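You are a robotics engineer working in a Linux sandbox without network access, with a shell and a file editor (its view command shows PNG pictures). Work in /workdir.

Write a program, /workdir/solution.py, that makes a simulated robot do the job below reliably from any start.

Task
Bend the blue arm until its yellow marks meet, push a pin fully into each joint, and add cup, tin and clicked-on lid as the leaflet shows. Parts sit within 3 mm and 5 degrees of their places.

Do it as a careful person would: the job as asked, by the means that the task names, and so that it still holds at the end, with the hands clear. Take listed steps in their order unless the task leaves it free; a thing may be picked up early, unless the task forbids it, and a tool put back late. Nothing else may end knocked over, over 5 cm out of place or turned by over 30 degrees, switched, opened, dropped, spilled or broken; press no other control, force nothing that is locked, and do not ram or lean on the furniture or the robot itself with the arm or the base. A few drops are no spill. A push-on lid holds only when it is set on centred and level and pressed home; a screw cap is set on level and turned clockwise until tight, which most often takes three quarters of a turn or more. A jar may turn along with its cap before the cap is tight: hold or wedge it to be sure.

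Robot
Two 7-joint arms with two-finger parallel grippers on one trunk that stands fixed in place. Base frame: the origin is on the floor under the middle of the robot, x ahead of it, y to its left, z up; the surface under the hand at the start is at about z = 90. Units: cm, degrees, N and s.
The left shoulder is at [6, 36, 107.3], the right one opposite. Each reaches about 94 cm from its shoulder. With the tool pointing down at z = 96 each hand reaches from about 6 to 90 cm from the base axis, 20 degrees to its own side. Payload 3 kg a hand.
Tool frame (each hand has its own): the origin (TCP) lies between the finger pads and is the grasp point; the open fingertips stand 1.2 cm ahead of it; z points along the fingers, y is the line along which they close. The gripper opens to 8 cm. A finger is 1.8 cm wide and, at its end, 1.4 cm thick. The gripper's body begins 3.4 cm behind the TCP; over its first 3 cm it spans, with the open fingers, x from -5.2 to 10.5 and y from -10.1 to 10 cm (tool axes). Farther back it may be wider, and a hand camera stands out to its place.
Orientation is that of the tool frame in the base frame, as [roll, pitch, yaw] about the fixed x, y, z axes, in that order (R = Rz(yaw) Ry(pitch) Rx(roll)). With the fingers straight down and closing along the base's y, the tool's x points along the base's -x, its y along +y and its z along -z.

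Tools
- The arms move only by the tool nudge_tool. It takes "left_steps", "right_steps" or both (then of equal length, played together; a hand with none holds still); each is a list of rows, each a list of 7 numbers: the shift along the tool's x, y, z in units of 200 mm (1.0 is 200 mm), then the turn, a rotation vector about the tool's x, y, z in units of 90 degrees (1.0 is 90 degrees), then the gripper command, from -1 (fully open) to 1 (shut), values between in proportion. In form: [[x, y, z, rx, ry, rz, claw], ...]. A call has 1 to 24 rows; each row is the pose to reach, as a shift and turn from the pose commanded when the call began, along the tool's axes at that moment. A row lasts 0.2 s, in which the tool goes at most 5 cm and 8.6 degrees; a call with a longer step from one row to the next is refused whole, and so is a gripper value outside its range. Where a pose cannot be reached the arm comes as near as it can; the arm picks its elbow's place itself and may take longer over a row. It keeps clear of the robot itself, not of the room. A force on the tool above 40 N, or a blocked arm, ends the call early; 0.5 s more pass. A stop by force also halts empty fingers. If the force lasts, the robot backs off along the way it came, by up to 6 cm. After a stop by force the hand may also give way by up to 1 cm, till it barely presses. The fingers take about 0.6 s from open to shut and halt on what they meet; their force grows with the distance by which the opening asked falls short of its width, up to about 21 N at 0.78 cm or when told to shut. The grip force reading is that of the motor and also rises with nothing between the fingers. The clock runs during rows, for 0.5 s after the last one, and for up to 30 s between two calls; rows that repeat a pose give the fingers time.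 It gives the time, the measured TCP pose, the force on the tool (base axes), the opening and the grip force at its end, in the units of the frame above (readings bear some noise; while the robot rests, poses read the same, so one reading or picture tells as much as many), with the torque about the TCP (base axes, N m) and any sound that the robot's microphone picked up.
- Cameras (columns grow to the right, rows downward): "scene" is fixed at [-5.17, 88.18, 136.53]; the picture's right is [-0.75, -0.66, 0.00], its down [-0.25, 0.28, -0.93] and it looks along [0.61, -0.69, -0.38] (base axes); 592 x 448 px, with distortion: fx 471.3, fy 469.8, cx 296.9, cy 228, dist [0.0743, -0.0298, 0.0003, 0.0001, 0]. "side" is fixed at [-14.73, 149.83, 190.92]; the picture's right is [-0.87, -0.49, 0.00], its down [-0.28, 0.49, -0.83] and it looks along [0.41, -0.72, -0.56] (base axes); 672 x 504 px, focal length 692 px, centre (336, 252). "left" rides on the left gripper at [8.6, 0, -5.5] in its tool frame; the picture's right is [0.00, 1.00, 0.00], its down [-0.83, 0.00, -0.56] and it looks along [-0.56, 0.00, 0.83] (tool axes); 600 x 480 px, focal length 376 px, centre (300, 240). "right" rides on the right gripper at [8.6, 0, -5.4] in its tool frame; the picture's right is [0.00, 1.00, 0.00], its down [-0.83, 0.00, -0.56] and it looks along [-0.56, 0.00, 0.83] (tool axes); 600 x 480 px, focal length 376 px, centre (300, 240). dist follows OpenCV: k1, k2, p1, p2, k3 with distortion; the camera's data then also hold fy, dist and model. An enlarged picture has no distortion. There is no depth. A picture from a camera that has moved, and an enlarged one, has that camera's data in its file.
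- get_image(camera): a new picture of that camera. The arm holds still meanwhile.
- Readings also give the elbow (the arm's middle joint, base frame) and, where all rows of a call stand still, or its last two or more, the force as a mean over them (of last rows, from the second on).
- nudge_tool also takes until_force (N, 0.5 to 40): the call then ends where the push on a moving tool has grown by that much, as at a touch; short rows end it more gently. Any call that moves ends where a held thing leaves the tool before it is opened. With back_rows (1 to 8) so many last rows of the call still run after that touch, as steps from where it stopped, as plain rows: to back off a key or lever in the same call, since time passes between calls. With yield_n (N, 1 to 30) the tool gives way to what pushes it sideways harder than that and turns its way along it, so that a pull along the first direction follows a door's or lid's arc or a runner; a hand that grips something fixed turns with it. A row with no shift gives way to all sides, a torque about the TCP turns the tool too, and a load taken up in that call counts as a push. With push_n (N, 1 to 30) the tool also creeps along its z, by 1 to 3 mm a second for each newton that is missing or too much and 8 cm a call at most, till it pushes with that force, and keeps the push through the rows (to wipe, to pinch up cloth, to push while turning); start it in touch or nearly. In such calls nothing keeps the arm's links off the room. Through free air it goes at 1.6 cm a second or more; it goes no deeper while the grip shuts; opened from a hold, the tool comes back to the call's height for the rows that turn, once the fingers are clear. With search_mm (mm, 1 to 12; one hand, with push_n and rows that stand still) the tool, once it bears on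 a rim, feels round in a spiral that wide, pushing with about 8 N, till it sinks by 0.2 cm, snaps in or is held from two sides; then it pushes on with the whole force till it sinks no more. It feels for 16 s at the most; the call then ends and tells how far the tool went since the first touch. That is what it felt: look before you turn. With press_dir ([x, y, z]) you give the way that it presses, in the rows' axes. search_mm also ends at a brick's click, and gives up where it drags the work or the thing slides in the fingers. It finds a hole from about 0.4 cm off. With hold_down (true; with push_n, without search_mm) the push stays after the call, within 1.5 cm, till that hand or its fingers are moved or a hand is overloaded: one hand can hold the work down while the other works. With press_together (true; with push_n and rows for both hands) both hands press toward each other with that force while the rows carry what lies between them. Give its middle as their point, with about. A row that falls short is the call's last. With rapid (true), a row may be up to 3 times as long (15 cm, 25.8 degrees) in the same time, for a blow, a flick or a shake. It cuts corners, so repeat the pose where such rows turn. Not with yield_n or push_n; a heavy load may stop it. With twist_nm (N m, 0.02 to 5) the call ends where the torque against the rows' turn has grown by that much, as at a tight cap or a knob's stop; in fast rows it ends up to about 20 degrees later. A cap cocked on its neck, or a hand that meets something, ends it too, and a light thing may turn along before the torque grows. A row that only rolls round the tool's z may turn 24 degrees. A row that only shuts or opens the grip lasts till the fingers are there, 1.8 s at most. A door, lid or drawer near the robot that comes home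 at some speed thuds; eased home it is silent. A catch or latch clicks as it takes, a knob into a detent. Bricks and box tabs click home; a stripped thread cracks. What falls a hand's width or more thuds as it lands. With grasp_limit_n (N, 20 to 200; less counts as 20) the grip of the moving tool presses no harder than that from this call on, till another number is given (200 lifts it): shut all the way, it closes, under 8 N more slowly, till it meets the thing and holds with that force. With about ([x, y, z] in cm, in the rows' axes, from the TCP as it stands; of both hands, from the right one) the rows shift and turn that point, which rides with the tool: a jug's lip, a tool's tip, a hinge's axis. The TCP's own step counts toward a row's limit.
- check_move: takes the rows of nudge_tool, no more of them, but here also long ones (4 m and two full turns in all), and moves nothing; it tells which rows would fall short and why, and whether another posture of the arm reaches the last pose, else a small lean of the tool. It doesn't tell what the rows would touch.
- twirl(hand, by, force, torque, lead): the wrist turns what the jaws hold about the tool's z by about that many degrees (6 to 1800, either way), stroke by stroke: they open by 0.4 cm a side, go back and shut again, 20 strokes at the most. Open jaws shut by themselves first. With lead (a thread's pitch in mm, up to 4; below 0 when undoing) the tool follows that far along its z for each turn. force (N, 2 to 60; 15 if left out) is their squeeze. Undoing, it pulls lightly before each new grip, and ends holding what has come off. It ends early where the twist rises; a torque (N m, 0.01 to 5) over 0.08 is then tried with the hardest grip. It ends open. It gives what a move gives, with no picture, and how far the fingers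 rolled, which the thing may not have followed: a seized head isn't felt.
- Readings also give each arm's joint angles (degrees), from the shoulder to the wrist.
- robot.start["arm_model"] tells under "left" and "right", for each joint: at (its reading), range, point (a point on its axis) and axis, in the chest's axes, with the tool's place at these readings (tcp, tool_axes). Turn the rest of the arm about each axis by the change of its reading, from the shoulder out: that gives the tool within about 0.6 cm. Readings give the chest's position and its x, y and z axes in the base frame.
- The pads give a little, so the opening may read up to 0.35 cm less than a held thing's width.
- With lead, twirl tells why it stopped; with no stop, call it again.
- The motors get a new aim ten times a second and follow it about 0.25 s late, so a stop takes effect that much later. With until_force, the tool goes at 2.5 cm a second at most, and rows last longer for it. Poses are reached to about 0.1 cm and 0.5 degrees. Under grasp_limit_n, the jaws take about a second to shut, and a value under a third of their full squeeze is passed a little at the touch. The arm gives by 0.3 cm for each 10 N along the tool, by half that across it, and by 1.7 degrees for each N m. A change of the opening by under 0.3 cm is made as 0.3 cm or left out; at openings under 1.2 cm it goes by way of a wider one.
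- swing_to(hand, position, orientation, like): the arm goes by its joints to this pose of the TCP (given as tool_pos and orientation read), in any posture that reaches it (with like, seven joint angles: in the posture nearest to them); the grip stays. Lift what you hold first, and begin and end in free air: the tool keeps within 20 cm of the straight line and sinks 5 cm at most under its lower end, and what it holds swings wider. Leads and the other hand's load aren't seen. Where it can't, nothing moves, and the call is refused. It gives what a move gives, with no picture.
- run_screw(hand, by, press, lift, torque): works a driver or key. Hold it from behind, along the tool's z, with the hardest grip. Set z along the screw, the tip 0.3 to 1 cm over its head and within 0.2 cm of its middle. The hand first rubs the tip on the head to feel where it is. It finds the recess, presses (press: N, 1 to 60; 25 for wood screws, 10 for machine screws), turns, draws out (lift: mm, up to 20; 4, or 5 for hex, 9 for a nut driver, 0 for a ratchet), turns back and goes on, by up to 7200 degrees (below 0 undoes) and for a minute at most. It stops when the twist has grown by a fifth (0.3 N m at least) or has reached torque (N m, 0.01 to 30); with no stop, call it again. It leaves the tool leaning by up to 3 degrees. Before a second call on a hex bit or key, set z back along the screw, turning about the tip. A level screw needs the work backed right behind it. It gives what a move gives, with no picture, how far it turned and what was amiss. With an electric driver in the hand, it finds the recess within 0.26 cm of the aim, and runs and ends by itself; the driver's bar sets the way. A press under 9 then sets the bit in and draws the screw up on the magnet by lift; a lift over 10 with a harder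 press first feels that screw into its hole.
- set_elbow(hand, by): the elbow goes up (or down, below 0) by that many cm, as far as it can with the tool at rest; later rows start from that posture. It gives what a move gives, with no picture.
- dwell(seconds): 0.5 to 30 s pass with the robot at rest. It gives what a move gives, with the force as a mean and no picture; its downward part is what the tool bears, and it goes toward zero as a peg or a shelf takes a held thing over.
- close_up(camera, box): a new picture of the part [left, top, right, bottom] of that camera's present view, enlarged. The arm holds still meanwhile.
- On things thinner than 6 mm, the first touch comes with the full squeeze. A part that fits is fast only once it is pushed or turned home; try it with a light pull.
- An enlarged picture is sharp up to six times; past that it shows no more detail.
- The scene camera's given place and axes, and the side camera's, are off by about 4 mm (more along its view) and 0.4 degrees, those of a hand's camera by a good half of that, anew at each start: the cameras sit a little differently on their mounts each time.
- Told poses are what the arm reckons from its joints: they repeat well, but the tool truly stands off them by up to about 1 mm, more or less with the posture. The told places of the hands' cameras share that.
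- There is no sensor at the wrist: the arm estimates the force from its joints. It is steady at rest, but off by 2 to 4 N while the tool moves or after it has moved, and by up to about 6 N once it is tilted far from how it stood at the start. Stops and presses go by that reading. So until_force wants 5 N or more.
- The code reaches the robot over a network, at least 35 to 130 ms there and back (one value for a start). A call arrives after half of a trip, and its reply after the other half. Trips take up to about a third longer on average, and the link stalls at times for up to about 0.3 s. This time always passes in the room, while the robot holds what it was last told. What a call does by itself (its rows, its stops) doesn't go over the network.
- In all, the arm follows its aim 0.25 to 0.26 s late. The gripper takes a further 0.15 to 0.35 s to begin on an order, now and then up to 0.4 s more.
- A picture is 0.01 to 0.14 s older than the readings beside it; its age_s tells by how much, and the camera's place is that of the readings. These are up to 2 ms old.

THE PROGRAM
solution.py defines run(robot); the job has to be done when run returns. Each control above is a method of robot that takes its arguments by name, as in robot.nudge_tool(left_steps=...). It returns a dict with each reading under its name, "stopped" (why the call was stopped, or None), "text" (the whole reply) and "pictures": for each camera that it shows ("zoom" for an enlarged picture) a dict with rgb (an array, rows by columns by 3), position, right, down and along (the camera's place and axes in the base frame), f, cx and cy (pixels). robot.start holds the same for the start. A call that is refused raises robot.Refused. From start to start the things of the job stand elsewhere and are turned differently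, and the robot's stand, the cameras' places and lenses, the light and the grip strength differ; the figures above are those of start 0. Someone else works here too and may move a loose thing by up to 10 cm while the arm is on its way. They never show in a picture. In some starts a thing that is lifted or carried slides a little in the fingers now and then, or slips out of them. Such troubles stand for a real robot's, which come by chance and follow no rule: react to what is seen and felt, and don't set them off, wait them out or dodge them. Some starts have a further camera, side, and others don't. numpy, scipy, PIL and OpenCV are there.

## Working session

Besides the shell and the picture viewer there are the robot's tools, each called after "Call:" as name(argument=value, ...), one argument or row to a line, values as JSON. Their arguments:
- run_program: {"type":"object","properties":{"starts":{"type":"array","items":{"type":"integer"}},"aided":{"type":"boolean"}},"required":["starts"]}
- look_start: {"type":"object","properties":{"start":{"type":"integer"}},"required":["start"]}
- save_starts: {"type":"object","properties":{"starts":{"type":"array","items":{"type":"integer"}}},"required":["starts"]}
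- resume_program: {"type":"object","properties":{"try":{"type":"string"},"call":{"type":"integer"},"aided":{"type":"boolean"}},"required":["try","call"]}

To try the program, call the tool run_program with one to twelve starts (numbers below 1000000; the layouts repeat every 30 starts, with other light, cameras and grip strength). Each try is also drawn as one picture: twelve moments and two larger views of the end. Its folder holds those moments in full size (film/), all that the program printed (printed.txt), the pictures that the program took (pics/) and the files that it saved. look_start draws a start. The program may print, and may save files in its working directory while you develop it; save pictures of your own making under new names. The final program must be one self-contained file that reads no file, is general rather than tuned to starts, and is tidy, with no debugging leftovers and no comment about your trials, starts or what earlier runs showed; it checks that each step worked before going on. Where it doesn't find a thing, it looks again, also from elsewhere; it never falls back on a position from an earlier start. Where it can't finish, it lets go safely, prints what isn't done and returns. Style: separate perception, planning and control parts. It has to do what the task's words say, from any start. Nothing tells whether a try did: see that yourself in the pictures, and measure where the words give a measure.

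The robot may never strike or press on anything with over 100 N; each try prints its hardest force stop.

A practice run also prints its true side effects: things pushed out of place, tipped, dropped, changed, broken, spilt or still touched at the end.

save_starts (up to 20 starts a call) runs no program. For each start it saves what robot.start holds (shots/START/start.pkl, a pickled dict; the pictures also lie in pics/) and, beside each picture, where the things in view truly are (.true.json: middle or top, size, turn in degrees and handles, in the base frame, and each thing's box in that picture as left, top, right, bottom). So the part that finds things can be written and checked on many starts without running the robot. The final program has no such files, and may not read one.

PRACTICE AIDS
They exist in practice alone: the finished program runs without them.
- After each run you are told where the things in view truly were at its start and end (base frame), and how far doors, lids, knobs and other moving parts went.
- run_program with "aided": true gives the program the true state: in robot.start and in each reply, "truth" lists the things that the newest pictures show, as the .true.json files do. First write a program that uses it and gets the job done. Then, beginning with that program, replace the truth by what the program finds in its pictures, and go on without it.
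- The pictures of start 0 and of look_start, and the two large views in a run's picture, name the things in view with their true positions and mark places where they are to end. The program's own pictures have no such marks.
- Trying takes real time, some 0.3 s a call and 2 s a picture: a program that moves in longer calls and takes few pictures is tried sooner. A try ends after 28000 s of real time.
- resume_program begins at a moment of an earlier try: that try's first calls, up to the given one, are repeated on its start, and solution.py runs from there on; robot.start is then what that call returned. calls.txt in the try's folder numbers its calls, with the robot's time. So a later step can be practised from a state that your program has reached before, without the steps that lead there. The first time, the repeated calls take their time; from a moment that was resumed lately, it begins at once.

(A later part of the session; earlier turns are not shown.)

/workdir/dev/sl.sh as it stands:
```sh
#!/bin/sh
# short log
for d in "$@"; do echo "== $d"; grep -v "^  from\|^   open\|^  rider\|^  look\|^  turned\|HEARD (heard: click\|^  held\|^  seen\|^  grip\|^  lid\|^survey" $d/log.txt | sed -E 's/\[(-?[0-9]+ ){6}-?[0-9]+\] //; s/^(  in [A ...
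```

```bash
cd /workdir; cat src/k_job.py
```

```text
# --------------------------------------------------------------------------
# Control: looking, bending and carrying
# --------------------------------------------------------------------------

TOUCH = {"until_force": 12.0}
# Places from which the camera sees the marks, in the turret's frame.
ARM_EYES = (vec(-25, -19, 31), vec(-25, 9, 32), vec(-24, -6, 42), vec(-29, -6, 26))
# How far a part may be seen to stand out of its seat.
SEATED = 0.33


class Worker:
    """Carries out single steps, each checked by sight or touch. One that fails ends in free air."""

    def __init__(self, robot):
        self.mover, self.tracker = Mover(robot), Tracker()
        self.scene, self.planner = self.tracker.scene, self.mover.planner
        self.held = self.hold = self.carrier = None

    def look_from(self, eye, target, names=HANDS):
        known = self.scene.arm is not None
        obstacles = self.scene.solids() if known else UNKNOWN
        way = self.mover.cheapest([look_ways(eye, target, obstacles, obstacles if known else ())], names, 60, 4)
        if way is None:
            raise Setback("there is no place to look from")
        hand = self.mover.begin(way)
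        log("  from", hand.name, (hand.aim @ CAMERA).p, hand.joints, way.cost)
        hand.set_gap(8.0)
        return hand

    def observe(self, hand):
        """Take a picture and bring the scene up to date."""
        view = hand.picture()
        view.shows_arm = self.tracker.follow_arm(view)
        self.tracker.follow_parts(view, self.held)
        log("  look", view.shows_arm, self.scene.arm, " ".join("%d" % min(9, 10 * q) if n > 12 else "-" for n, q in zip(*self.tracker.last.parts)), self.tracker.last.count, [(t.kind, t.pose.p) for t in self.scene.things if not t.sure], truth_arm(self.mover.readings))
        return view

    def close_look(self, hand, view, thing):
        """An enlarged picture of the part of a view in which a thing is expected."""
        pixels = view.project(thing.skin())
        low, high = pixels.min(0) - 35, pixels.max(0) + 35
        half = view.size * min(1.0, ((high - low) / view.size).max()) / 2
        middle = np.clip((low + high) / 2, half, view.size - half)
        close = hand.picture(np.concatenate([middle - half, middle + half]).round())
        close.camera = self.tracker.camera(close, self.tracker.mounts)
        return close

    def survey(self, shift):
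        for hand in self.mover.hands.values():
            hand.go(hand.pose.shifted(Z * max(0, 130 - hand.pose.p[2])), pace=4)
        views = [self.look_from(eye + shift, target, [name]).picture() for name, eye, target in SURVEY]
        if not self.tracker.survey(views):
            raise Setback("the blue arm was not found")
        log("survey", self.scene.arm, self.tracker.mounts, [(t.kind, t.pose.p) for t in self.scene.things], [(k, p.p, azimuth(p.R[:, 0])) for k, (_, p) in self.scene.furniture.items()])

    def inspect_arm(self):
        """Look at the blue arm from the side that bears its marks, and measure how its parts sit.

        Tells which of them are not to be seen there.
        """
        frame, seen, unseen = link_poses(self.scene.arm)[1], False, self.scene.riders()
        for eye in ARM_EYES:
            view = self.observe(self.look_from(frame(eye), frame(vec(-4, -7, 15))))
            if view.shows_arm or self.tracker.find_joints([view]):
                seen, unseen = True, [thing for thing in unseen if not self.inspect_rider(thing, view)]
                if not unseen:
                    break
        if not seen:
            raise Setback("the blue arm cannot be made out")
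        return unseen

    def inspect_rider(self, thing, view):
        """Whether a view shows a part in its slot. A pin may stand proud there."""
        goal = slot_goal(self.scene, thing.slot)
        proud = self.tracker.proud(thing, goal.pose, goal.way, view)
        log("  rider", thing.slot, proud, self.tracker.last.quality, self.tracker.last.count)
        if proud is None or (thing.kind != "pin" and proud > 2 * SEATED):
            return False
        thing.sure = True
        if thing.kind == "pin":
            self.seat(thing, thing.slot, max(0.0, proud))
        return True

    def seat(self, thing, slot, proud=0.0):
        goal = slot_goal(self.scene, slot)
        self.scene.attach(thing, goal.pose.shifted(-proud * goal.way), slot, goal.link)

    def inspect_spot(self, spot):
        return self.observe(self.look_from(spot + vec(-12, 0, 34), spot))

    def checked(self, hand, ways):
        """The cheapest of the ways that the hand can take from where it stands."""
        for way in sorted(ways, key=lambda way: way.cost):
            if self.planner.still_open(hand.name, way, self.mover.postures(hand.name)):
                return way
        raise Setback("the way is no longer free")

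    def bend(self, joint, way):
        scene, grip, opening = self.scene, way.choice, way.steps[0].gap
        hand = self.mover.begin(way)
        log("bend", joint, hand.name, hand.joints, way.cost, grip.link)
        self.observe(hand)
        way = self.checked(hand, bend_ways(scene, joint, [grip]))
        hand.set_gap(opening)
        hand.go(*way.poses[:2])
        try:
            if hand.go(way.poses[2], pace=0.5, **TOUCH):
                raise Contact("the hand met something")
            hand.set_gap(0.0)
            if abs(hand.gap - grip.width) > 0.5:
                raise Setback("the link is not between the fingers")
            frame = link_poses(scene.arm)[joint + 1]
            turned = hand.turn_about(frame.p, frame.R @ (X if joint else Z), -scene.arm[4 + joint])
            log("  turned", turned, hand.force, (hand.aim.inverse() @ hand.pose).p)
            scene.set_arm(with_angle(scene.arm, joint, scene.arm[4 + joint] + turned))
        finally:
            self.tracker.loosen(np.where(np.arange(4) == joint, 2.0, 0.7))
            hand.set_gap(opening)
            hand.go(hand.aim.backed(9))

    def sighted(self, hand, way):
        """The poses of a way to pick a thing up, for the place where a new picture shows it."""
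        thing, expected = way.thing, way.steps[2].pose(way.hold.seat.p)
        view = self.observe(hand)
        log("  seen", thing.view is view, thing.pose.p, thing.pose.z)
        if not thing.sure or np.linalg.norm(thing.pose.p - expected) > 2:
            raise Setback(f"the {thing.kind} is not where it was")
        return self.checked(hand, pick_ways(self.scene, thing, [way.hold], way.choice)).poses[:3]

    def pick(self, way):
        thing, hold = way.thing, way.hold
        hand = self.mover.begin(way)
        log("pick", thing.kind, thing.pose.p, hand.name, hand.joints, way.cost, hold.seat.z, hold.width, way.choice)
        hand.set_gap(8.0)
        clear, raised, grip = self.sighted(hand, way)
        hand.set_gap(hold.opening)
        try:
            if hand.go(clear, raised, pace=0.5, **TOUCH):
                raise Contact(f"the hand met something above the {thing.kind}")
            clear, raised, grip = self.sighted(hand, way)
            if hand.go(raised, grip, pace=0.4, **TOUCH):
                raise Contact(f"the hand met something at the {thing.kind}")
            hand.set_gap(0.0)
            log("  grip", hand.gap, hand.force)
            if not hold.fits(hand.gap):
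                raise Setback(f"the {thing.kind} is not between the fingers")
        except Setback:
            hand.set_gap(hold.opening)
            hand.go(raised, clear, pace=1.0)
            hand.set_gap(8.0)
            self.observe(hand)
            raise
        self.held, self.hold, self.carrier = thing, hold, hand
        hand.go(raised, clear, pace=1.0)
        self.inspect_load()

    def shove(self, way):
        """Push a thing along the table, to where there is room to take it."""
        thing, lay, poses = way.thing, way.thing.pose, way.poses
        hand = self.mover.begin(way)
        log("shove", thing.kind, thing.pose.p, hand.name, hand.joints, way.cost, way.choice, way.steps[0].gap, poses[2].z)
        hand.set_gap(8.0)
        self.observe(hand)
        if not thing.sure or np.linalg.norm(thing.pose.p - lay.p) > 1:
            raise Setback(f"the {thing.kind} is not where it was")
        hand.set_gap(way.steps[0].gap)
        if hand.go(*poses[:3], pace=0.4, **TOUCH):
            hand.go(*poses[1::-1], pace=1.0)
            raise Contact(f"the hand met something at the {thing.kind}")
        stopped = hand.go(poses[-1], pace=0.25, **TOUCH)
        log("  shoved", stopped, hand.pose.p - poses[2].p, hand.force)
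        thing.pose = lay.shifted((hand.pose.p - poses[2].p) * (1, 1, 0))
        hand.go(*poses[2::-1], pace=1.0)
        self.scene.lose(thing)
        self.inspect_spot(thing.middle)

    def feel_load(self):
        """Make sure that the part is still held."""
        thing = self.held
        thing.pose = self.carrier.pose @ self.hold.seat
        if not self.hold.fits(self.carrier.gap):
            self.held, thing.pose = None, settled(thing.kind, thing.pose, self.scene)
            self.scene.lose(thing)
            raise Setback(f"the {thing.kind} slipped out of the fingers")

    def inspect_load(self):
        """Measure how the held part sits between the fingers."""
        hand, thing = self.carrier, self.held
        self.feel_load()
        view = self.close_look(hand, self.observe(hand), thing)
        pose = self.tracker.in_hand(thing, view)
        log("  held", self.tracker.last.quality, self.tracker.last.count, pose and ((view.tool.inverse() @ pose).p, (view.tool.inverse() @ pose).z), "true", truth(self.mover.readings, thing, view.tool))
        if pose is not None:
            thing.pose, self.hold = pose, self.hold.seated(view.tool.inverse() @ pose)

    def lined_up(self, hand, way):
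        """A way to put the held part down, for how it and its slot stand in a new picture."""
        self.inspect_load()
        hold, goal = (self.hold, slot_goal(self.scene, way.goal.slot)) if way.goal.slot else (way.hold, way.goal)
        return self.checked(hand, place_ways(self.scene, self.held, [hold], goal, way.choice))

    def place(self, way):
        thing, hand = self.held, self.mover.begin(way)
        log("place", thing.kind, hand.joints, way.cost, way.choice, way.goal.pose.p)
        back = [hand.aim]
        try:
            way = self.lined_up(hand, way)
            back = way.poses[1::-1]
            if hand.go(*way.poses[:2], pace=0.5, **TOUCH):
                raise Contact(f"the {thing.kind} met something on its way")
            way = self.lined_up(hand, way)
            goal, (_, before, inside, *pressing, after, clear) = way.goal, way.poses
            short = self.insert(hand, goal, before, inside, bool(pressing))
            if goal.slot == "lid":
                self.press_lid(hand)
        except Setback:
            hand.go(*back, pace=0.8)
            raise
        hand.set_gap(self.hold.opening)
        self.held, thing.pose = None, goal.pose
        if goal.slot:
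            self.seat(thing, goal.slot)
            self.tracker.loosen((0.4, 1.0, 1.0, 1.0))
        if pressing:
            self.press_pin(hand, goal, pressing[0].shifted(-max(0.0, short) * goal.way), pressing[1])
        hand.go(after, clear, pace=1.0)

    def insert(self, hand, goal, before, inside, into_hole):
        """Move the held part in, and tell how far short it stopped. A pin that lands beside its hole feels for it."""
        def short():
            return (inside.p - hand.pose.p) @ goal.way

        def depth():
            return (hand.pose(self.hold.seat(PIN_TIP * Z)) - goal.pose(HEAD_HALF * Z)) @ goal.way

        hand.go(before)
        stopped = hand.go(inside, pace=0.2, until_force=9.0)
        log("  in", stopped, short(), hand.force, goal.pose.p)
        if into_hole and short() > 0.35 and abs(depth()) < 0.7:
            hand.feel_in(goal.way)
            log("  felt", short(), hand.pose.p - inside.p, hand.force)
            hand.go(hand.aim.shifted(min(0.0, short()) * goal.way), pace=0.3)
        arrived = depth() > 1.3 if into_hole else short() < (0.35 if goal.slot else 1.5)
        if not arrived or not self.hold.fits(hand.gap):
            self.tracker.loosen((0.4, 0.7, 0.7, 0.7))
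            hand.go(hand.aim.shifted((before.p - hand.aim.p) @ goal.way * goal.way), pace=0.3)
            raise Setback(f"the {self.held.kind} did not go in")
        return short()

    def press_pin(self, hand, goal, behind, home):
        """Push a pin home with the shut fingers, and harder if it stops short of its seat."""
        hand.go(behind, pace=0.5)
        hand.set_gap(0.0)
        for force in (12.0, 25.0):
            stopped = hand.go(home.shifted((0.5 + 0.035 * force) * goal.way), pace=0.15, until_force=force)
            short = (home.p - hand.pose.p) @ goal.way
            log("  pressed", stopped, short, hand.force)
            if short < 0.4:
                break
        self.seat(self.scene.filler(goal.slot), goal.slot, short if short >= 0.4 else 0.0)
        hand.go(behind, pace=1.0)

    def press_again(self, goal, way):
        hand = self.mover.begin(way)
        log("repress", goal.slot, hand.name, way.choice, standing_proud(self.scene, goal.slot))
        self.observe(hand)
        goal = slot_goal(self.scene, goal.slot)
        clear, behind, home = self.checked(hand, press_ways(self.scene, goal, way.choice)).poses
        hand.set_gap(0.0)
        try:
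            if hand.go(clear, behind, pace=0.5, **TOUCH):
                raise Contact("the hand met something on its way")
            self.press_pin(hand, goal, behind, home)
        finally:
            hand.go(clear, pace=1.0)

    def press_lid(self, hand):
        """Follow the ring as it sinks by the joints' play, then press along the tin until the lid snaps."""
        sunk, poses = sinking(self.scene.arm, hand.aim)
        down, hand.heard = -link_poses(sunk)[4].z, ""
        hand.go(*poses, pace=0.2, until_force=15.0)
        self.scene.set_arm(sunk)
        self.tracker.loosen((0.4, 1.5, 1.5, 1.5))
        for _ in range(14):
            log("  lid", hand.pose.p, hand.force, hand.heard)
            if "snap" in hand.heard or "click" in hand.heard:
                return hand.go(hand.pose.shifted(-0.1 * down), pace=0.3)
            if -hand.force @ down > 33 or hand.go(hand.aim.shifted(0.2 * down), pace=0.1):
                break
        raise Setback("the lid did not click")


# --------------------------------------------------------------------------
# The job
# --------------------------------------------------------------------------

# How far from its mark each joint may stand for its pin to go in, and how far once the lid has been pressed on.
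MARK_TOLERANCE, FINAL_TOLERANCE = (0.8, 1.5, 1.5, 1.5), (0.5, 0.45, 0.6, 1.2)
ATTEMPTS = 20


class Job:
    """Goes through the leaflet, always taking up the first step that is not done."""

    def __init__(self, robot):
        self.worker = Worker(robot)
        self.mover, self.tracker, self.scene = self.worker.mover, self.worker.tracker, self.worker.scene
        self.transfers = Transfers(self.mover.planner, self.scene, self.mover.postures)
        self.attempts, self.corrections, self.jolted = collections.Counter(), collections.Counter(), False

    def tolerance(self, joint):
        """How far a joint may stand from its mark. A pinned one that has given is set straight a few times only."""
        if standing_proud(self.scene, SLOTS[joint]) > 1.5:
            return MARK_TOLERANCE[joint]
        if self.scene.filler("lid") and self.corrections[JOINTS[joint]] < 2:
            return FINAL_TOLERANCE[joint]
        return 2.0 if self.corrections[JOINTS[joint]] < 5 else PLAY + 1.0

    def seated(self, slot):
        return standing_proud(self.scene, slot) < (SEATED if self.corrections[slot] < 3 else 1.5)

    def undone(self):
        if self.scene.arm is None:
            return ["survey", *JOINTS, *SLOTS]
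        bent = [name for joint, name in enumerate(JOINTS) if abs(self.scene.arm[4 + joint]) > self.tolerance(joint)]
        return bent + [slot for slot in SLOTS if not self.seated(slot)]

    def survey(self, attempt):
        self.worker.survey(3 * min(attempt, 1) * heading(140 * attempt))
        for kind in COUNTS:
            self.search(kind, 4)

    def search(self, kind, looks):
        """Look for missing parts of a kind, beginning where they were last."""
        near = next((thing.pose.p for thing in self.scene.loose(kind) if not thing.sure), self.scene.arm[:3])
        for _ in range(looks):
            spot = self.tracker.next_to_search(near) if self.tracker.missing(kind) > 0 else None
            if spot is None:
                return
            with contextlib.suppress(Setback):
                self.worker.inspect_spot(spot)

    def check_arm(self):
        """Look the blue arm over. A part that is not seen on it is searched for on the table."""
        for thing in self.worker.inspect_arm():
            if thing.sure:
                thing.sure = False
                self.tracker.search_anew()
                self.search(thing.kind, 10)

    def bend(self, joint):
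        self.corrections[JOINTS[joint]] += bool(self.scene.filler(SLOTS[joint]))
        way = self.mover.cheapest([bend_ways(self.scene, joint, grips) for grips in GRIPS[joint]])
        if way is None:
            raise Setback("there is no way to take hold of it")
        try:
            self.worker.bend(joint, way)
        finally:
            self.check_arm()

    def candidates(self, kind):
        """The loose parts of a kind whose places are known."""
        if not any(thing.sure for thing in self.scene.loose(kind)):
            self.tracker.search_anew()
            self.search(kind, 12)
        things = [thing for thing in self.scene.loose(kind) if thing.sure]
        if not things:
            raise Setback(f"no {kind} is to be seen")
        return things

    def free(self, things):
        """Push one of the things, for none of which there is a grip, into the open."""
        for thing in things:
            self.worker.inspect_spot(thing.middle)
            way = self.transfers.shove(thing) if thing.sure else None
            if way:
                self.transfers.failures[thing] += 1
                self.worker.shove(way)
                self.transfers.failures[thing] = 0
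                return
        raise Setback(f"there is no way to bring the {things[0].kind} to its place")

    def deliver(self, goals):
        """Bring the held part to one of the goals, or else put it down on the table."""
        worker = self.worker
        worker.feel_load()
        load = (worker.carrier.name, worker.held, worker.hold)
        way = self.transfers.onward(*load, goals) or self.transfers.onward(*load, table_goals(self.scene, worker.held, 4))
        if way is None:
            raise Setback(f"there is no way to put the {worker.held.kind} down")
        worker.place(way)
        if way.goal.slot:
            self.check_arm()
        else:
            worker.carrier.set_gap(8.0)
            worker.observe(worker.carrier)

    def press(self, goal):
        self.corrections[goal.slot] += 1
        way = self.mover.cheapest([press_ways(self.scene, goal)])
        if way is None:
            raise Setback("there is no way to press it home")
        self.worker.press_again(goal, way)
        self.check_arm()

    def install(self, slot):
        """Take a part one move nearer to a slot: into it, to a better place on the table, or into the open."""
        goal = slot_goal(self.scene, slot)
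        if self.worker.held:
            return self.deliver([goal] if self.worker.hold.fitting and self.attempts[slot] % 4 else [])
        if self.scene.filler(slot):
            return self.press(goal)
        things = self.candidates(slot.split()[-1])
        pair = self.transfers.plan(things, goal)
        if pair is None:
            return self.free(things)
        pick, place = pair
        self.transfers.failures[pick.hold] += 1
        self.worker.pick(pick)
        self.deliver([place.goal])
        self.transfers.failures[pick.hold] -= bool(self.scene.filler(slot)) or not place.goal.slot

    def take_up(self, step):
        held = self.worker.held
        if held and (held.kind != step.split()[-1] or self.scene.filler(step)):
            self.deliver([])
        elif self.jolted and not held:
            self.jolted = False
            self.check_arm()
        elif step in SLOTS:
            self.install(step)
        elif step in JOINTS:
            self.bend(JOINTS.index(step))
        else:
            self.survey(self.attempts[step])

    def run(self):
        while self.undone() and self.attempts[self.undone()[0]] < ATTEMPTS:
            step = self.undone()[0]
            try:
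                self.take_up(step)
            except Setback as setback:
                print(f"{step.capitalize()}: {setback}.")
                log("SETBACK", setback)
                if isinstance(setback, Contact) and self.scene.arm is not None:
                    self.jolted = True
                    self.tracker.loosen((0.7, 2.0, 2.0, 2.0))
            self.attempts[step] += 1
        self.finish()

    def finish(self):
        """Put down what is held, take the hands away and tell what is not done."""
        for _ in range(3):
            with contextlib.suppress(Setback):
                if self.worker.held:
                    self.deliver([])
                for name in HANDS:
                    self.mover.park(name, UNKNOWN if self.scene.arm is None else self.scene.solids())
                break
        print("Not done: " + ", ".join(self.undone()) + "." if self.undone() else "Done.")


def run(robot):
    Job(robot).run()
```

```bash
cd /workdir; sh dev/sl.sh runs/029_start30 | cut -c1-900 | head -60; echo; cat runs/029_start30/printed.txt | head -30
```

```text
== runs/029_start30
bend 0 left bend 1 left bend 2 right bend 3 right
pick pin [49.23 -5.82 90.80] right 3.03 [-0.97 -0.00 0.26] 1.60 (0 0) place pin 2.43 (210 1 1.00) [55.70 23.19 95.85] in True 2.53 felt 1.52 [-0.51 0.40 1.52] [-0.80 -2.10 4.40] SETBACK the pin did not go in place pin 2.65 (210 1 1.00) [55.58 23.18 95.89] in True 2.49 felt 1.35 [-0.42 0.34 1.35] [-0.10 -2.90 1.90] SETBACK the pin did not go in place pin 1.55 (210 1 1.00) [55.61 23.19 95.88] in False 0.29 pressed True 0.11
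pick pin [49.00 53.92 90.80] left 2.45 [-1.00 -0.00 -0.00] 1.60 (0 0) place pin 4.14 (300 0 1.00) [55.50 18.87 102.29] in False -0.00 pressed True 0.15
pick pin [64.21 45.63 90.80] left 1.25 [-0.00 -1.00 -0.00] 5.40 (0 0) place pin 3.91 (30 0 0.00) [34.73 13.19 90.80] in False -0.01
pick pin [34.98 12.94 90.80] right 0.88 [-1.00 -0.00 -0.00] 1.60 (0 0) place pin 2.20 (60 0 1.50) [55.57 13.25 118.18] in False -0.00 HEARD (heard: thud, thud) pressed False -0.94
shove pin [59.38 31.89 90.80] left 4.45 [3.72 1.46 0.00] 8.00 [-0.42 0.00 -0.91] shoved False [4.26 1.68 0.07] [0.30 -1.10 0.10]
pick pin [63.10 32.88 90.80] left 2.74 [0.00 1.00 0.00] 5.40 (45 0) place pin 4.83 (45 0 0.00) [36.00 15.69 90.80] in False 0.00
pick pin [35.85 15.75 90.80] left 1.45 [0.87 0.00 0.50] 1.60 (0 0) place pin 1.39 (15 0 1.00) [55.41 4.65 106.75] in True 2.16 felt -1.30 [1.30 -0.16 0.17] [-2.70 2.20 -1.10] pressed True -0.13
pick tin [46.85 -13.72 90.00] right 0.43 [-0.00 -0.00 -1.00] 4.00 (225 0) place tin 1.71 (225 0 0.00) [57.59 -1.96 101.16] in False 0.01
pick lid [55.62 -18.86 90.00] right 0.36 [-0.00 -0.00 -1.00] 1.76 (120 0) place lid 2.78 (135 0 0.30) [57.68 -2.17 107.25] in False -0.01 SETBACK the lid did not click place lid 0.96 (150 0 0.00) [45.00 -9.53 90.00] in False 0.32 bend 1 left bend 2 right bend 3 right SETBACK no pin is to be seen SETBACK no pin is to be seen SETBACK no pin is to be seen SETBACK no pin is to be seen SETBACK no pin is to be seen SETBACK no pin is to be seen SETBACK no pin is to be seen SETBACK no pin is to be seen SETBACK no pin is to be seen SETBACK no pin is to be seen SETBACK no pin is to be seen SETBACK no pin is to be seen SETBACK no pin is to be seen SETBACK no pin is to be seen SETBACK no pin is to be seen SETBACK no pin is to be seen SETBACK no pin is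 to be seen SETBACK no pin is to be seen

Turret pin: the pin did not go in.
Turret pin: the pin did not go in.
Lid: the lid did not click.
Elbow pin: no pin is to be seen.
Elbow pin: no pin is to be seen.
Elbow pin: no pin is to be seen.
Elbow pin: no pin is to be seen.
Elbow pin: no pin is to be seen.
Elbow pin: no pin is to be seen.
Elbow pin: no pin is to be seen.
Elbow pin: no pin is to be seen.
Elbow pin: no pin is to be seen.
Elbow pin: no pin is to be seen.
Elbow pin: no pin is to be seen.
Elbow pin: no pin is to be seen.
Elbow pin: no pin is to be seen.
Elbow pin: no pin is to be seen.
Elbow pin: no pin is to be seen.
Elbow pin: no pin is to be seen.
Elbow pin: no pin is to be seen.
Elbow pin: no pin is to be seen.
Not done: elbow pin, lid, cup.
```

View /workdir/runs/029_start30/film.png

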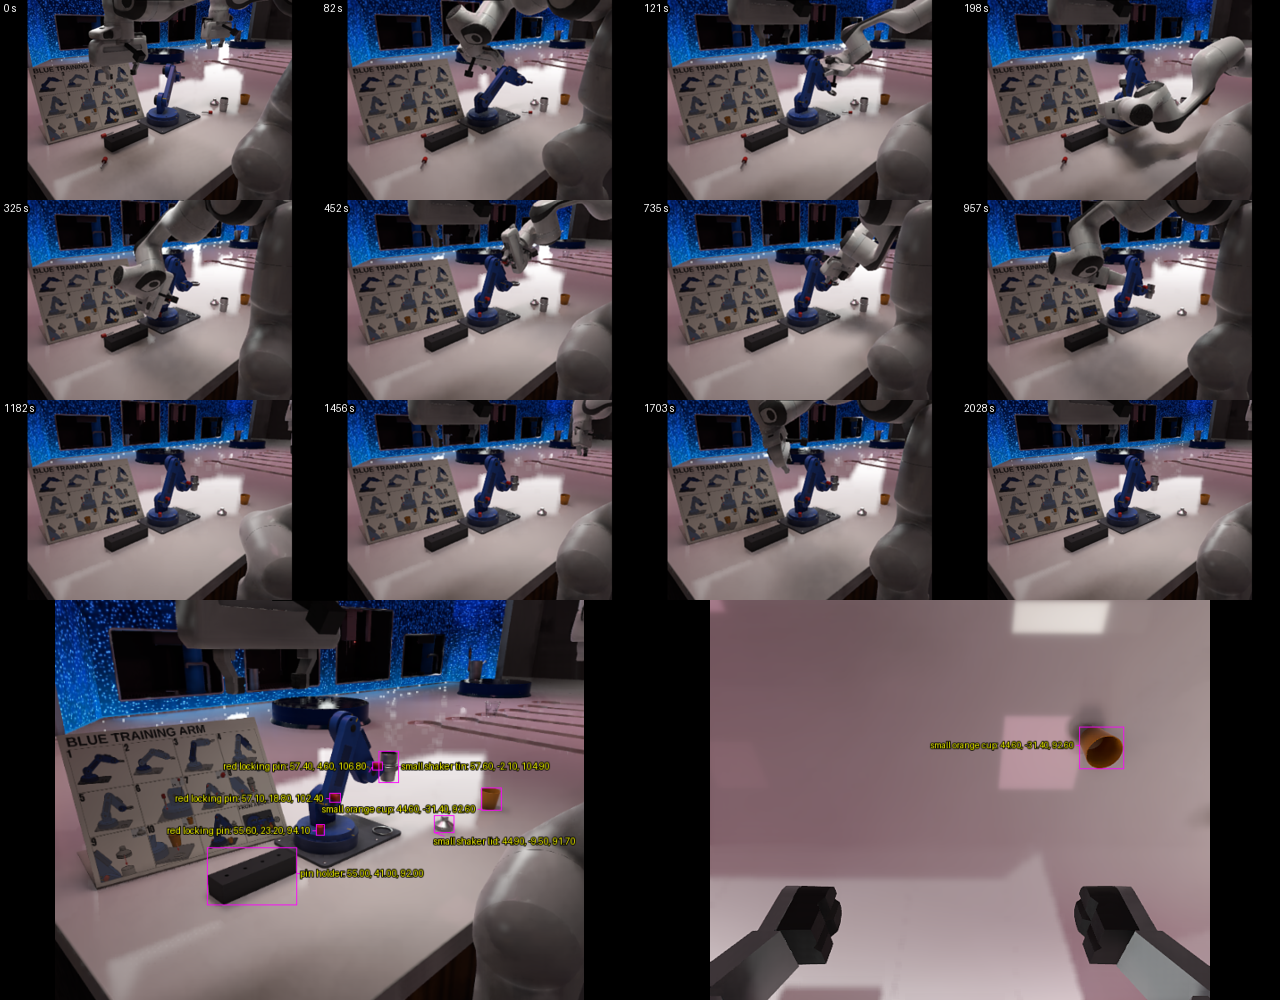

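```bash
cd /workdir; grep -n "" runs/029_start30/log.txt | awk -F: '$1>0' | grep -n "34.98 12.94" | head -2; awk '/^pick pin \[34.98/{f=1} f{print; n++} n>32{exit}' runs/029_start30/log.txt | cut -c1-260
```

```text
121:121:pick pin [34.98 12.94 90.80] right [23 9 38 118 -7 55 -163] 0.88 [-1.00 -0.00 -0.00] 1.60 (0 0)
pick pin [34.98 12.94 90.80] right [23 9 38 118 -7 55 -163] 0.88 [-1.00 -0.00 -0.00] 1.60 (0 0)
  look False [58.63 18.47 89.93 0.01 -0.21 0.19 0.32 -0.15] - - - - - - - 0 () (-0.10 0.20 0.20 0.10)
  seen True [35.02 13.16 90.80] [-0.75 -0.66 0.00]
   open True 0.00
  look False [58.63 18.47 89.93 0.01 -0.21 0.19 0.32 -0.15] - - - - - - - 0 () (-0.10 0.20 0.20 0.10)
  seen True [35.10 13.21 90.80] [-0.75 -0.66 0.00]
   open True 0.00
  grip 1.46 [-0.70 -0.40 1.30]
  look False [58.63 18.47 89.93 0.01 -0.21 0.19 0.32 -0.15] - - - - - - - 0 () (-0.10 0.20 0.20 0.10)
  held 0.79 66 ([-0.01 0.02 0.62] [-0.99 -0.01 -0.12]) true ([1.58 0.01 0.59] -48.00 90 model mid [-1.80 0.00 0.63])
place pin [28 -2 14 118 72 49 -6] 2.20 (60 0 1.50) [55.57 13.25 118.18]
  look True [58.59 18.47 89.89 0.01 -0.20 0.17 0.33 -0.14] 9 9 8 - - 9 7 245 () (-0.10 0.20 0.20 0.10)
  held 0.60 54 ([0.00 0.05 0.63] [-1.00 0.00 -0.08]) true ([1.71 0.02 0.60] 94.00 93 model mid [-1.80 0.01 0.41])
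   open True 0.00
  look True [58.58 18.48 89.89 0.01 -0.25 0.12 0.29 -0.10] 9 9 7 9 - 9 9 243 () (-0.10 0.20 0.20 0.10)
  held 0.54 44 ([0.03 0.04 0.67] [-0.99 0.04 -0.14]) true ([1.70 0.04 0.59] 92.00 93 model mid [-1.79 0.05 0.48])
   open True 0.00
  in False -0.00 [-0.20 -0.50 -1.00] [55.51 13.29 118.14]
  HEARD (heard: thud, thud)
  pressed False -0.94 [0.30 -0.90 -0.90]
  from right [33.50 -0.41 120.89] [25 -19 20 128 14 45 20] 0.45
  look True [58.61 18.49 89.91 0.01 -0.25 0.14 0.31 -0.10] 9 9 9 7 8 9 8 0 690 () (-0.10 0.20 0.20 0.10)
  rider turret pin -0.07 0.93 54
  rider shoulder pin 0.02 0.93 54
  rider elbow pin None 0.36 23
  from left [33.62 27.58 121.89] [-49 -58 37 139 58 93 -46] 0.58
  look True [58.62 18.51 90.03 0.01 -0.21 0.12 0.30 -0.00] 9 8 9 7 8 8 7 2 672 () (-0.10 0.20 0.20 0.10)
  rider elbow pin None 0.44 39
  from left [35 13 132] [-48 -48 50 110 37 100 -2] 0.41
  look True [58.59 18.49 89.97 0.01 -0.20 0.13 0.28 0.06] 9 9 9 9 8 9 8 2 709 () (-0.10 0.20 0.20 0.10)
  rider elbow pin None 0.27 23
  from right [29.56 12.60 115.89] [28 -3 34 114 -32 59 78] 0.68
  look True [58.60 18.48 89.93 0.01 -0.20 0.15 0.25 0.07] 9 9 9 7 8 9 7 0 706 () (-0.10 0.20 0.20 0.10)
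```

```bash
cd /workdir; cat src/j_control.py; cat src/e_tracker.py
```

```text
# --------------------------------------------------------------------------
# Control: the robot's hands and cameras
# --------------------------------------------------------------------------


class Setback(Exception):
    """A step did not work out and is to be tried afresh."""


class Contact(Setback):
    """The arm met something where it should not have."""


class Refusal(Setback):
    """The robot would not carry a call out."""


def euler_of(R):
    pitch = math.atan2(-R[2, 0], math.hypot(R[0, 0], R[1, 0]))
    yaw = math.atan2(R[1, 0], R[0, 0])
    rest = (spin(Z * math.degrees(yaw)) @ spin(Y * math.degrees(pitch))).T @ R
    return [math.degrees(angle) for angle in (math.atan2(rest[2, 1], rest[2, 2]), pitch, yaw)]


class Hand:
    """One arm with its gripper and camera; the readings are shared with the other one."""

    def __init__(self, robot, name, readings):
        self.robot, self.name, self.readings = robot, name, readings
        self.aim = self.pose
        self.opening = self.gap
        self.heard = ""

    def reading(self, what):
        return np.array(self.readings[f"{self.name}_{what}"], float)

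    @property
    def pose(self):
        turn = Rotation.from_euler("xyz", self.reading("orientation"), degrees=True)
        return Pose(self.reading("tool_pos"), turn.as_matrix())

    @property
    def joints(self):
        return self.reading("joint angles")

    @property
    def gap(self):
        return float(self.reading("finger_gap"))

    @property
    def force(self):
        return self.reading("force")

    def call(self, control, **arguments):
        try:
            reply = getattr(self.robot, control)(**arguments)
        except self.robot.Refused as refusal:
            raise Refusal(f"{control} was refused: {refusal}") from None
        self.readings.update(reply)
        self.heard += "".join(line for line in reply["text"].splitlines() if line.startswith("heard"))
        if "heard" in reply["text"]: log("  HEARD", [line for line in reply["text"].splitlines() if line.startswith("heard")])
        return reply

    def follow(self, poses, **guard):
        """Go through closely spaced poses. Tells whether a force or a block ended that early."""
        for first in range(0, len(poses), 24):
            some = poses[first:first + 24]
            moves = [self.aim.inverse() @ pose for pose in some]
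            claw = min(1.0, max(-1.0, 1 - self.opening / 4))
            rows = [[*map(float, move.p / 20), *map(float, spin_of(move.R) / 90), claw] for move in moves]
            reply = self.call("nudge_tool", **{f"{self.name}_steps": rows}, **guard)
            self.aim = some[-1]
            if reply["stopped"]:
                self.aim = self.pose
                return True
        return False

    def go(self, *poses, pace=2.5, **guard):
        """Go through the poses in straight lines, pace cm a row, and come to rest."""
        rows = []
        for pose in poses:
            rows += (rows[-1] if rows else self.aim).line_to(pose, pace, min(7.0, 4 * pace))
        return self.follow(rows + rows[-1:], **guard)

    def turn_about(self, pivot, axis, angle):
        """Carry what is held round an axis, making up for the arm's give. Tells how far it went."""
        start, hinge = self.aim, Pose(pivot, axes_along(axis))
        first, asked, gone = azimuth(hinge.inverse()(self.pose.p)), 0.0, 0.0
        for _ in range(4):
            more = angle - gone
            if abs(more) < 0.2 or abs(asked + more - angle) > 5:
                break
            turns = np.linspace(asked, asked + more, 2 + int(abs(more) / 2.5))[1:]
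            arc = [hinge @ Pose(R=spin(Z * turn)) @ hinge.inverse() @ start for turn in turns]
            stopped = self.follow(arc + arc[-1:])
            asked, gone = asked + more, (azimuth(hinge.inverse()(self.pose.p)) - first + 180) % 360 - 180
            if stopped:
                break
        return gone

    def feel_in(self, way):
        """Press lightly along a direction, and feel round for the hole that lies there."""
        self.follow([self.aim] * 2, push_n=10.0, search_mm=6.0, press_dir=(way @ self.aim.R).tolist())
        self.aim = self.pose

    def set_gap(self, gap):
        if gap != self.opening:
            self.opening = gap
            self.follow([self.aim] * 3)

    def swing(self, pose, joints):
        reply = self.call("swing_to", hand=self.name, position=pose.p.tolist(), orientation=euler_of(pose.R),
                          like=joints.tolist())
        self.aim = self.pose if reply["stopped"] else pose
        if reply["stopped"]:
            raise Contact(f"a swing was stopped: {reply['stopped']}")

    def picture(self, box=None):
        if box is None:
            shot = self.call("get_image", camera=self.name)["pictures"][self.name]
        else:
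            shot = self.call("close_up", camera=self.name, box=[float(edge) for edge in box])["pictures"]["zoom"]
        return View(shot, self.name, self.pose, self.gap)


class Mover:
    """Takes one hand at a time to where its next way begins, while the other one waits aside."""

    def __init__(self, robot):
        self.readings = dict(robot.start)
        self.hands = {name: Hand(robot, name, self.readings) for name in HANDS}
        self.planner = Planner(robot.start)
        self.rests = {name: Pose((34, 52 * SIDE[name], 130), axes(-Z, -X)) for name in HANDS}
        self.parked = {name: chain.solve(self.rests[name].p[None], self.rests[name].R[None], chain.at[None])[0][0]
                       for name, chain in self.planner.chains.items()}

    def postures(self, name):
        """The posture of this arm, and that in which the other one will wait."""
        return {name: self.hands[name].joints, OTHER[name]: self.parked[OTHER[name]]}

    def cheapest(self, batches, names=HANDS, keep=24, seeds=8):
        """Among batches of ways, the cheapest clear one that a hand can take, or None."""
        ways = [way for batch in batches for way in self.planner.clear_ways(batch)]
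        found = [way for name in names for way in self.planner.reachable(name, ways, self.postures(name), keep, seeds)]
        return min(found, key=lambda way: way.cost, default=None)

    def swing(self, name, joints, step):
        hand, chain = self.hands[name], self.planner.chains[name]
        for attempt in range(3):
            route = self.planner.route(name, joints, {n: self.hands[n].joints for n in HANDS}, step, attempt > 0)
            if route is None:
                raise Setback("no free route")
            try:
                for q in route[:-1]:
                    hand.swing(chain.tool(q), q)
                return hand.swing(step.pose, joints)
            except Refusal:
                continue
        raise Setback("the swings were refused")

    def park(self, name, obstacles):
        hand = self.hands[name]
        if hand.aim.distance(self.rests[name])[0] > 1:
            self.swing(name, self.parked[name], Step(self.rests[name], hand.gap, obstacles))

    def begin(self, way):
        """Bring the way's hand to its first pose."""
        first = way.steps[0]
        self.park(OTHER[way.hand], first.obstacles)
        self.swing(way.hand, way.joints, first)
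        return self.hands[way.hand]


# --------------------------------------------------------------------------
# Perception: keeping the scene up to date
# --------------------------------------------------------------------------

COUNTS = {"cup": 1, "pin": 4, "tin": 1, "lid": 1}
MOUNT_SPREAD = (0.2, 0.2, 0.3, 0.25, 0.25, 0.25)
# How far the tool may truly stand off its told pose.
STRAY_SPREAD = (0.07, 0.07, 0.07, 0.1, 0.1, 0.1)
TRUSTED = 0.52


class Tracker:
    """Follows the things on the table, and learns how each hand's camera truly sits on its mount.

    The scene holds the blue arm where it stands relative to the tool's told pose at the last look;
    offset tells how far that is from its true place.
    """

    def __init__(self):
        self.scene = Scene()
        self.mounts, self.offset = np.zeros(12), np.zeros(8)
        self.covariance = np.diag(np.square((1, 1, 0.05, 4, 1, 1, 1, 1) + 2 * MOUNT_SPREAD))
        self.unseen = np.zeros((0, 3))

    @staticmethod
    def camera(view, mounts, stray=np.zeros(6)):
        first = 6 * HANDS.index(view.hand)
        true_mount = view.tool @ small_pose(stray) @ CAMERA @ small_pose(mounts[first:first + 6])
        return true_mount @ (view.tool @ CAMERA).inverse() @ view.told

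    def calibrate(self, views):
        """Learn a camera's mount from its open fingers, which stand alike in all of its views."""
        blend = copy.copy(views[0])
        blend.rgb, blend.gap = np.mean([view.rgb for view in views], 0), None
        fingers = [(solid, blend.tool) for solid in finger_solids(views[0].gap)]
        first = 6 * HANDS.index(blend.hand)
        guesses = [self.mounts + shift * np.eye(12)[first + axis]
                   for axis, shift in ((0, 0.0), (0, -0.25), (0, 0.25), (1, -0.25), (1, 0.25))]
        fit = max((fit_edges([blend], lambda _: fingers, guess, self.covariance[8:, 8:], (0.7, 0.4, 0.2, 0.1, 0.06),
                             lambda values, _: self.camera(blend, values), spacing=0.1, tolerance=0.04)
                   for guess in guesses), key=lambda fit: fit.quality)
        if fit.quality > 0.7:
            self.mounts, self.covariance[8:, 8:] = fit.values, fit.covariance + np.eye(12) * 0.02 ** 2

    def survey(self, views):
        """Find the blue arm, the furniture and the parts. Tells whether the blue arm was found."""
        scene = self.scene
        for hand in HANDS:
            self.calibrate([view for view in views if view.hand == hand])
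        for view in views:
            view.camera = self.camera(view, self.mounts)
        base = find_base(views)
        if base is None:
            return False
        scene.arm = np.append(base, np.zeros(4))
        if not self.find_joints(views):
            scene.arm = None
            return False
        for name, solid, find in (("holder", HOLDER, find_holder), ("leaflet", LEAFLET, find_leaflet)):
            pose = find(views, scene.solids())
            if pose is not None:
                scene.furniture[name] = (solid, pose)
        self.search_anew()
        self.search(views)
        return True

    def fit_arm(self, views, arm, covariance, reaches, links=5):
        """Fit the first links of the blue arm, the cameras' mounts and how the tool strays in each view."""
        prior = np.concatenate([arm, self.mounts, np.zeros(6 * len(views))])
        return fit_edges(views, lambda values: self.scene.assembly(values[:8], links), prior,
                         block_diag(covariance, np.diag(np.square(STRAY_SPREAD * len(views)))), reaches,
                         lambda values, i: self.camera(views[i], values[8:20], values[20 + 6 * i:]),
                         self.scene.solids(links=0), 0.5)

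    def adopt(self, fit, views):
        """Take a fit over if all links agree with the views, and tell whether they do."""
        sizes = [len(items) for items in LINKS] + [len(PARTS[thing.kind]) for thing in self.scene.riders()]
        shown, shares = fit.by_group(sizes)
        self.last=fit;fit.parts=(shown,shares)
        good = fit.quality > 0.6 and fit.count > 40 and (shares[:5][shown[:5] > 30] > 0.5).all()
        if good:
            self.covariance, self.mounts = fit.covariance[:20, :20], fit.values[8:20]
            self.offset[:3] = -views[0].tool.R @ fit.values[20:23] * (len(views) == 1)
            self.scene.set_arm(fit.values[:8] + self.offset)
        for view in views:
            view.camera = self.camera(view, self.mounts)
        return good

    def find_joints(self, views):
        """Find all joint angles afresh, from the base outward."""
        arm, covariance = self.scene.arm - self.offset, self.covariance.copy()
        covariance[4:8, 4:8] += np.eye(4) * 10.0 ** 2
        for joint in range(4):
            arm = self.fit_arm(views, arm, covariance, (1.0, 0.5, 0.25), joint + 1).values[:8]
            arm[4 + joint] = find_angle(views, arm, joint, self.scene.solids(links=0))
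        return self.adopt(self.fit_arm(views, arm, covariance, (0.8, 0.4, 0.2, 0.12)), views)

    def loosen(self, spreads):
        """Take in that each joint may have turned by about so much."""
        self.covariance[4:8, 4:8] += np.diag(np.square(spreads))

    def follow_arm(self, view):
        """Refit the blue arm. Tells whether the view shows it as expected."""
        return self.adopt(self.fit_arm([view], self.scene.arm - self.offset, self.covariance, (0.7, 0.4, 0.2, 0.12)),
                          [view])

    def follow_parts(self, view, held=None):
        """Refit the loose parts that the view should show, and look for any that have been moved."""
        scene = self.scene
        for thing in scene.things:
            others = scene.solids([thing])
            if thing.link is None and thing is not held and view.sees(thing.skin(), others).mean() > 0.5:
                pose, fit = fit_resting(thing.kind, thing.pose, [view], scene, others)
                if fit.quality > TRUSTED and fit.count > 15:
                    thing.pose, thing.view, thing.sure = pose, view, True
                elif view.shows(thing, others, 0.7):
                    thing.sure = False
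        self.search([view])

    def proud(self, thing, seat, way, view):
        """How far a part that was put in along a way stands out of its seat; None where the view does not show it."""
        if abs(unit(seat.p - view.camera.p) @ way) > 0.9:
            return None
        others, spread = self.scene.solids([thing]), (0.05, 0.05, 0.4, 1, 1, 1)
        fits = [fit_part(thing.kind, seat.shifted(-out * way), [view], others, spread, axes_along(way), spacing=0.2)
                for out in (np.arange(0, SHAFT - 0.5, 0.6) if thing.kind == "pin" else (0.0,))]
        pose, fit = max(fits, key=lambda pair: pair[1].count * pair[1].quality)
        self.last=fit
        return (seat.p - pose.p) @ way if fit.quality > TRUSTED and fit.count > 15 else None

    def missing(self, kind):
        return COUNTS[kind] - sum(thing.sure for thing in self.scene.things if thing.kind == kind)

    def search_anew(self):
        """Count all of the table as not yet searched."""
        cells = table_cells(TABLE + 1.5, 3.0).reshape(-1, 1, 3)
        self.unseen = cells[clearance(np.dstack([cells, np.zeros((len(cells), 1))]), self.scene.solids()) > 0, 0]

    def next_to_search(self, near):
        """The spot that is nearest to a given one among those not yet searched, or None."""
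        if not len(self.unseen):
            return None
        nearest = np.linalg.norm(self.unseen - near, axis=1).argmin()
        spot = self.unseen[nearest]
        self.unseen = self.unseen[np.linalg.norm(self.unseen - spot, axis=1) > 4]
        return spot

    def search(self, views):
        scene = self.scene
        for kind, view in itertools.product(COUNTS, views):
            for rests in (RESTS[kind][:1], RESTS[kind][1:]):
                if self.missing(kind) > 0 or (rests[0] == RESTS[kind][0] and kind in ("pin", "cup")):
                    self.search_view(kind, rests, view, views)
        for kind in COUNTS:
            if self.missing(kind) <= 0:
                scene.things = [thing for thing in scene.things if thing.sure or thing.kind != kind]
        for view in views:
            if len(self.unseen):
                rays = [view.sees(self.unseen + shift, scene.solids()) for shift in (2 * X, -2 * X, 2 * Y, -2 * Y)]
                close = np.linalg.norm(self.unseen - view.camera.p, axis=1) < 62
                self.unseen = self.unseen[(np.sum(rays, 0) < 3) | ~close]

    def search_view(self, kind, rests, view, views):
        scene = self.scene

        def known():
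            return scene.solids([thing for thing in scene.things if not thing.sure])

        for pixel in eye_catchers(view, kind, known()):
            fits = [fit_resting(kind, guess, views, scene, known())
                    for guess in distinct(matching_poses(view, kind, pixel, rests, scene, known()))[:3]]
            if fits:
                pose, fit = max(fits, key=lambda pair: pair[1].quality)
                thing = Thing(kind, pose, view)
                if (fit.quality > TRUSTED and fit.count > 25 and view.shows(thing, known(), 0.4)
                        and clearance(thing.bulk(), known()) > -0.7):
                    self.enter(thing)

    def enter(self, found):
        """Add a part to the scene, as the nearest one of its kind that has been lost if there is any."""
        lost = [thing for thing in self.scene.loose(found.kind) if not thing.sure]
        if lost:
            thing = min(lost, key=lambda thing: np.linalg.norm(thing.pose.p - found.pose.p))
            thing.pose, thing.view, thing.sure = found.pose, found.view, True
        else:
            self.scene.things.append(found)

    def in_hand(self, thing, view):
        """The pose of a held part, which may have slid or turned between the fingers.

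        A pin that is seen from its end does not show how far away it is.
        """
        pivot = thing.pose(Z * EYE_CATCHER[thing.kind][0])
        sight = Pose(pivot, axes(pivot - view.camera.p, view.tool.R[:, 1]))
        guesses = [sight @ Pose(Y * shift, spin(X * turn)) @ sight.inverse() @ thing.pose
                   for shift in (0, -0.5, 0.5) for turn in (0, -12, 12)]
        end_on = thing.kind == "pin" and abs(thing.pose.z @ sight.z) > 0.7
        spread = (0.05, 0.4, 0.003 if end_on else 0.3, 8, 1, 1)
        others = self.scene.solids([thing])
        fits = [fit_part(thing.kind, guess, [view], others, spread, sight.R, (0.5, 0.25, 0.12, 0.08), 0.12)
                for guess in guesses]
        best = max(fit.count * fit.quality for _, fit in fits)
        pose, fit = next(pair for pair in fits if pair[1].count * pair[1].quality >= 0.85 * best)
        self.last=fit
        return pose if fit.quality > TRUSTED and fit.count > 25 else None
```

```bash
cd /workdir; awk '/^pick pin \[64.21/{f=1} f{print; n++} n>24{exit}' runs/029_start30/log.txt | cut -c1-260; head -8 runs/029_start30/log.txt | cut -c1-700; ls runs/029_start30/pics | wc -l; cat mont.py; cat dev/log.py
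```

```text
pick pin [64.21 45.63 90.80] left [-5 10 -3 114 0 56 -12] 1.25 [-0.00 -1.00 -0.00] 5.40 (0 0)
  look False [58.63 18.47 89.93 0.01 -0.21 0.19 0.32 -0.15] - - - - - - - 0 () (-0.10 0.20 0.20 0.10)
  seen True [64.08 45.96 90.80] [-0.02 -1.00 0.00]
   open True 0.00
  look False [58.63 18.47 89.93 0.01 -0.21 0.19 0.32 -0.15] - - - - - - - 0 () (-0.10 0.20 0.20 0.10)
  seen True [64.08 46.01 90.80] [0.02 -1.00 0.00]
   open True 0.00
  grip 5.32 [1.30 -0.20 -1.70]
  look False [58.63 18.47 89.93 0.01 -0.21 0.19 0.32 -0.15] - - - - - - - 0 () (-0.10 0.20 0.20 0.10)
  held 0.98 127 ([-0.00 1.88 0.78] [0.01 -1.00 0.02]) true ([0.10 -0.10 0.66] 178.00 90 model mid [0.00 0.00 0.63])
place pin [-60 45 105 136 -37 90 -153] 3.91 (30 0 0.00) [34.73 13.19 90.80]
  look False [58.63 18.47 89.93 0.01 -0.21 0.19 0.32 -0.15] - - - - - - - 0 () (-0.10 0.20 0.20 0.10)
  held 1.00 134 ([0.23 1.78 0.65] [0.03 -1.00 0.02]) true ([0.18 -0.07 0.55] -47.00 90 model mid [0.02 0.08 0.82])
   open True 0.00
  look False [58.63 18.47 89.93 0.01 -0.21 0.19 0.32 -0.15] - - - - - - - 0 () (-0.10 0.20 0.20 0.10)
  held 0.98 130 ([0.09 1.86 0.71] [0.02 -1.00 0.02]) true ([0.16 -0.09 0.57] -47.00 91 model mid [0.27 -0.02 0.69])
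   open True 0.00
  in False -0.01 [0.20 0.40 0.60] [34.73 13.19 90.80]
  look False [58.63 18.47 89.93 0.01 -0.21 0.19 0.32 -0.15] - - - - - - - 0 () (-0.10 0.20 0.20 0.10)
pick pin [34.98 12.94 90.80] right [23 9 38 118 -7 55 -163] 0.88 [-1.00 -0.00 -0.00] 1.60 (0 0)
  look False [58.63 18.47 89.93 0.01 -0.21 0.19 0.32 -0.15] - - - - - - - 0 () (-0.10 0.20 0.20 0.10)
  seen True [35.02 13.16 90.80] [-0.75 -0.66 0.00]
   open True 0.00
  look False [58.63 18.47 89.93 0.01 -0.21 0.19 0.32 -0.15] - - - - - - - 0 () (-0.10 0.20 0.20 0.10)
  seen True [35.10 13.21 90.80] [-0.75 -0.66 0.00]
  from right [32 -42 138] [8 -30 -12 110 -3 108 -5] 0.39
  from right [36 -12 138] [18 -15 9 98 12 99 24] 0.36
  from right [50 -28 140] [9 2 -6 77 28 105 -9] 0.38
  from left [38 14 138] [12 -12 15 94 -1 102 29] 0.47
  from left [52 44 141] [-18 12 6 60 20 119 -17] 0.48
  from left [34 46 138] [-20 -24 3 105 6 108 -21] 0.43
survey [58.61 18.50 89.96 0.04 30.06 30.09 -60.02 45.07] [0.17 0.06 -0.11 -0.10 0.14 0.07 0.00 0.02 -0.11 -0.15 0.28 -0.05] ((cup [44.59 -31.41 90.00]) (pin [49.24 -5.83 90.80]) (pin [59.41 31.94 90.80]) (pin [49.11 54.12 90.80]) (pin [64.11 45.93 90.80]) (tin [46.95 -13.67 90.00]) (lid [55.59 -18.79 90.00])) ((holder [55.00 41.00 90.00] 90.00) (leaflet [71.81 54.87 90.00] -5.00))
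bend 0 left [-6 -13 21 130 50 43 -76] 2.13 2
692
import sys
from PIL import Image, ImageDraw
def mont(files,out,cols=3,scale=1.0,labels=None):
    ims=[Image.open(f).convert('RGB') if isinstance(f,str) else f for f in files]
    ims=[i.resize((int(i.width*scale),int(i.height*scale)),Image.LANCZOS) for i in ims]
    w=max(i.width for i in ims);h=max(i.height for i in ims)
    rows=(len(ims)+cols-1)//cols
    M=Image.new('RGB',(w*cols,h*rows))
    d=ImageDraw.Draw(M)
    for k,i in enumerate(ims):
        M.paste(i,((k%cols)*w,(k//cols)*h))
        l=labels[k] if labels else (files[k][-32:] if isinstance(files[k],str) else str(k))
        d.text(((k%cols)*w+3,(k//cols)*h+3),l,fill=(255,255,0))
    M.save(out)
if __name__=='__main__':
    mont(sys.argv[4:],sys.argv[1],int(sys.argv[2]),float(sys.argv[3]))


def log(*items):
    def f(x):
        if isinstance(x, np.ndarray): return "[" + " ".join(f"{v:.2f}" if abs(x).max() < 130 and len(x) != 7 else f"{v:.0f}" for v in x) + "]"
        if isinstance(x, (float, np.floating)): return f"{x:.2f}"
        if isinstance(x, (list, tuple)): return "(" + " ".join(f(v) for v in x) + ")"
        return str(x)
    with open("log.txt", "a") as out: out.write(" ".join(f(x) for x in items) + "\n")


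def truth(readings, thing, tool):
    best = None
    for t in readings.get("truth") or []:
        if t["name"].endswith(thing.kind):
            c = np.array(t["centre"], float)
            if np.linalg.norm(c - thing.middle) < 6:
                R = spin(Z * t["yaw"]) @ spin(X * t["tilt"])
                best = (tool.inverse()(c), t["yaw"], t["tilt"], "model mid", tool.inverse()(thing.pose(Z * {"pin": 1.8, "tin": 3.5, "lid": 1.7, "cup": 2.6}[thing.kind])))
    return best


def truth_arm(readings):
    T = {t["name"]: t.get("now") for t in readings.get("truth") or []}
    return [T.get("blue " + k, "-") for k in ("turret", "upper arm", "forearm", "wrist")] if T else ""
```

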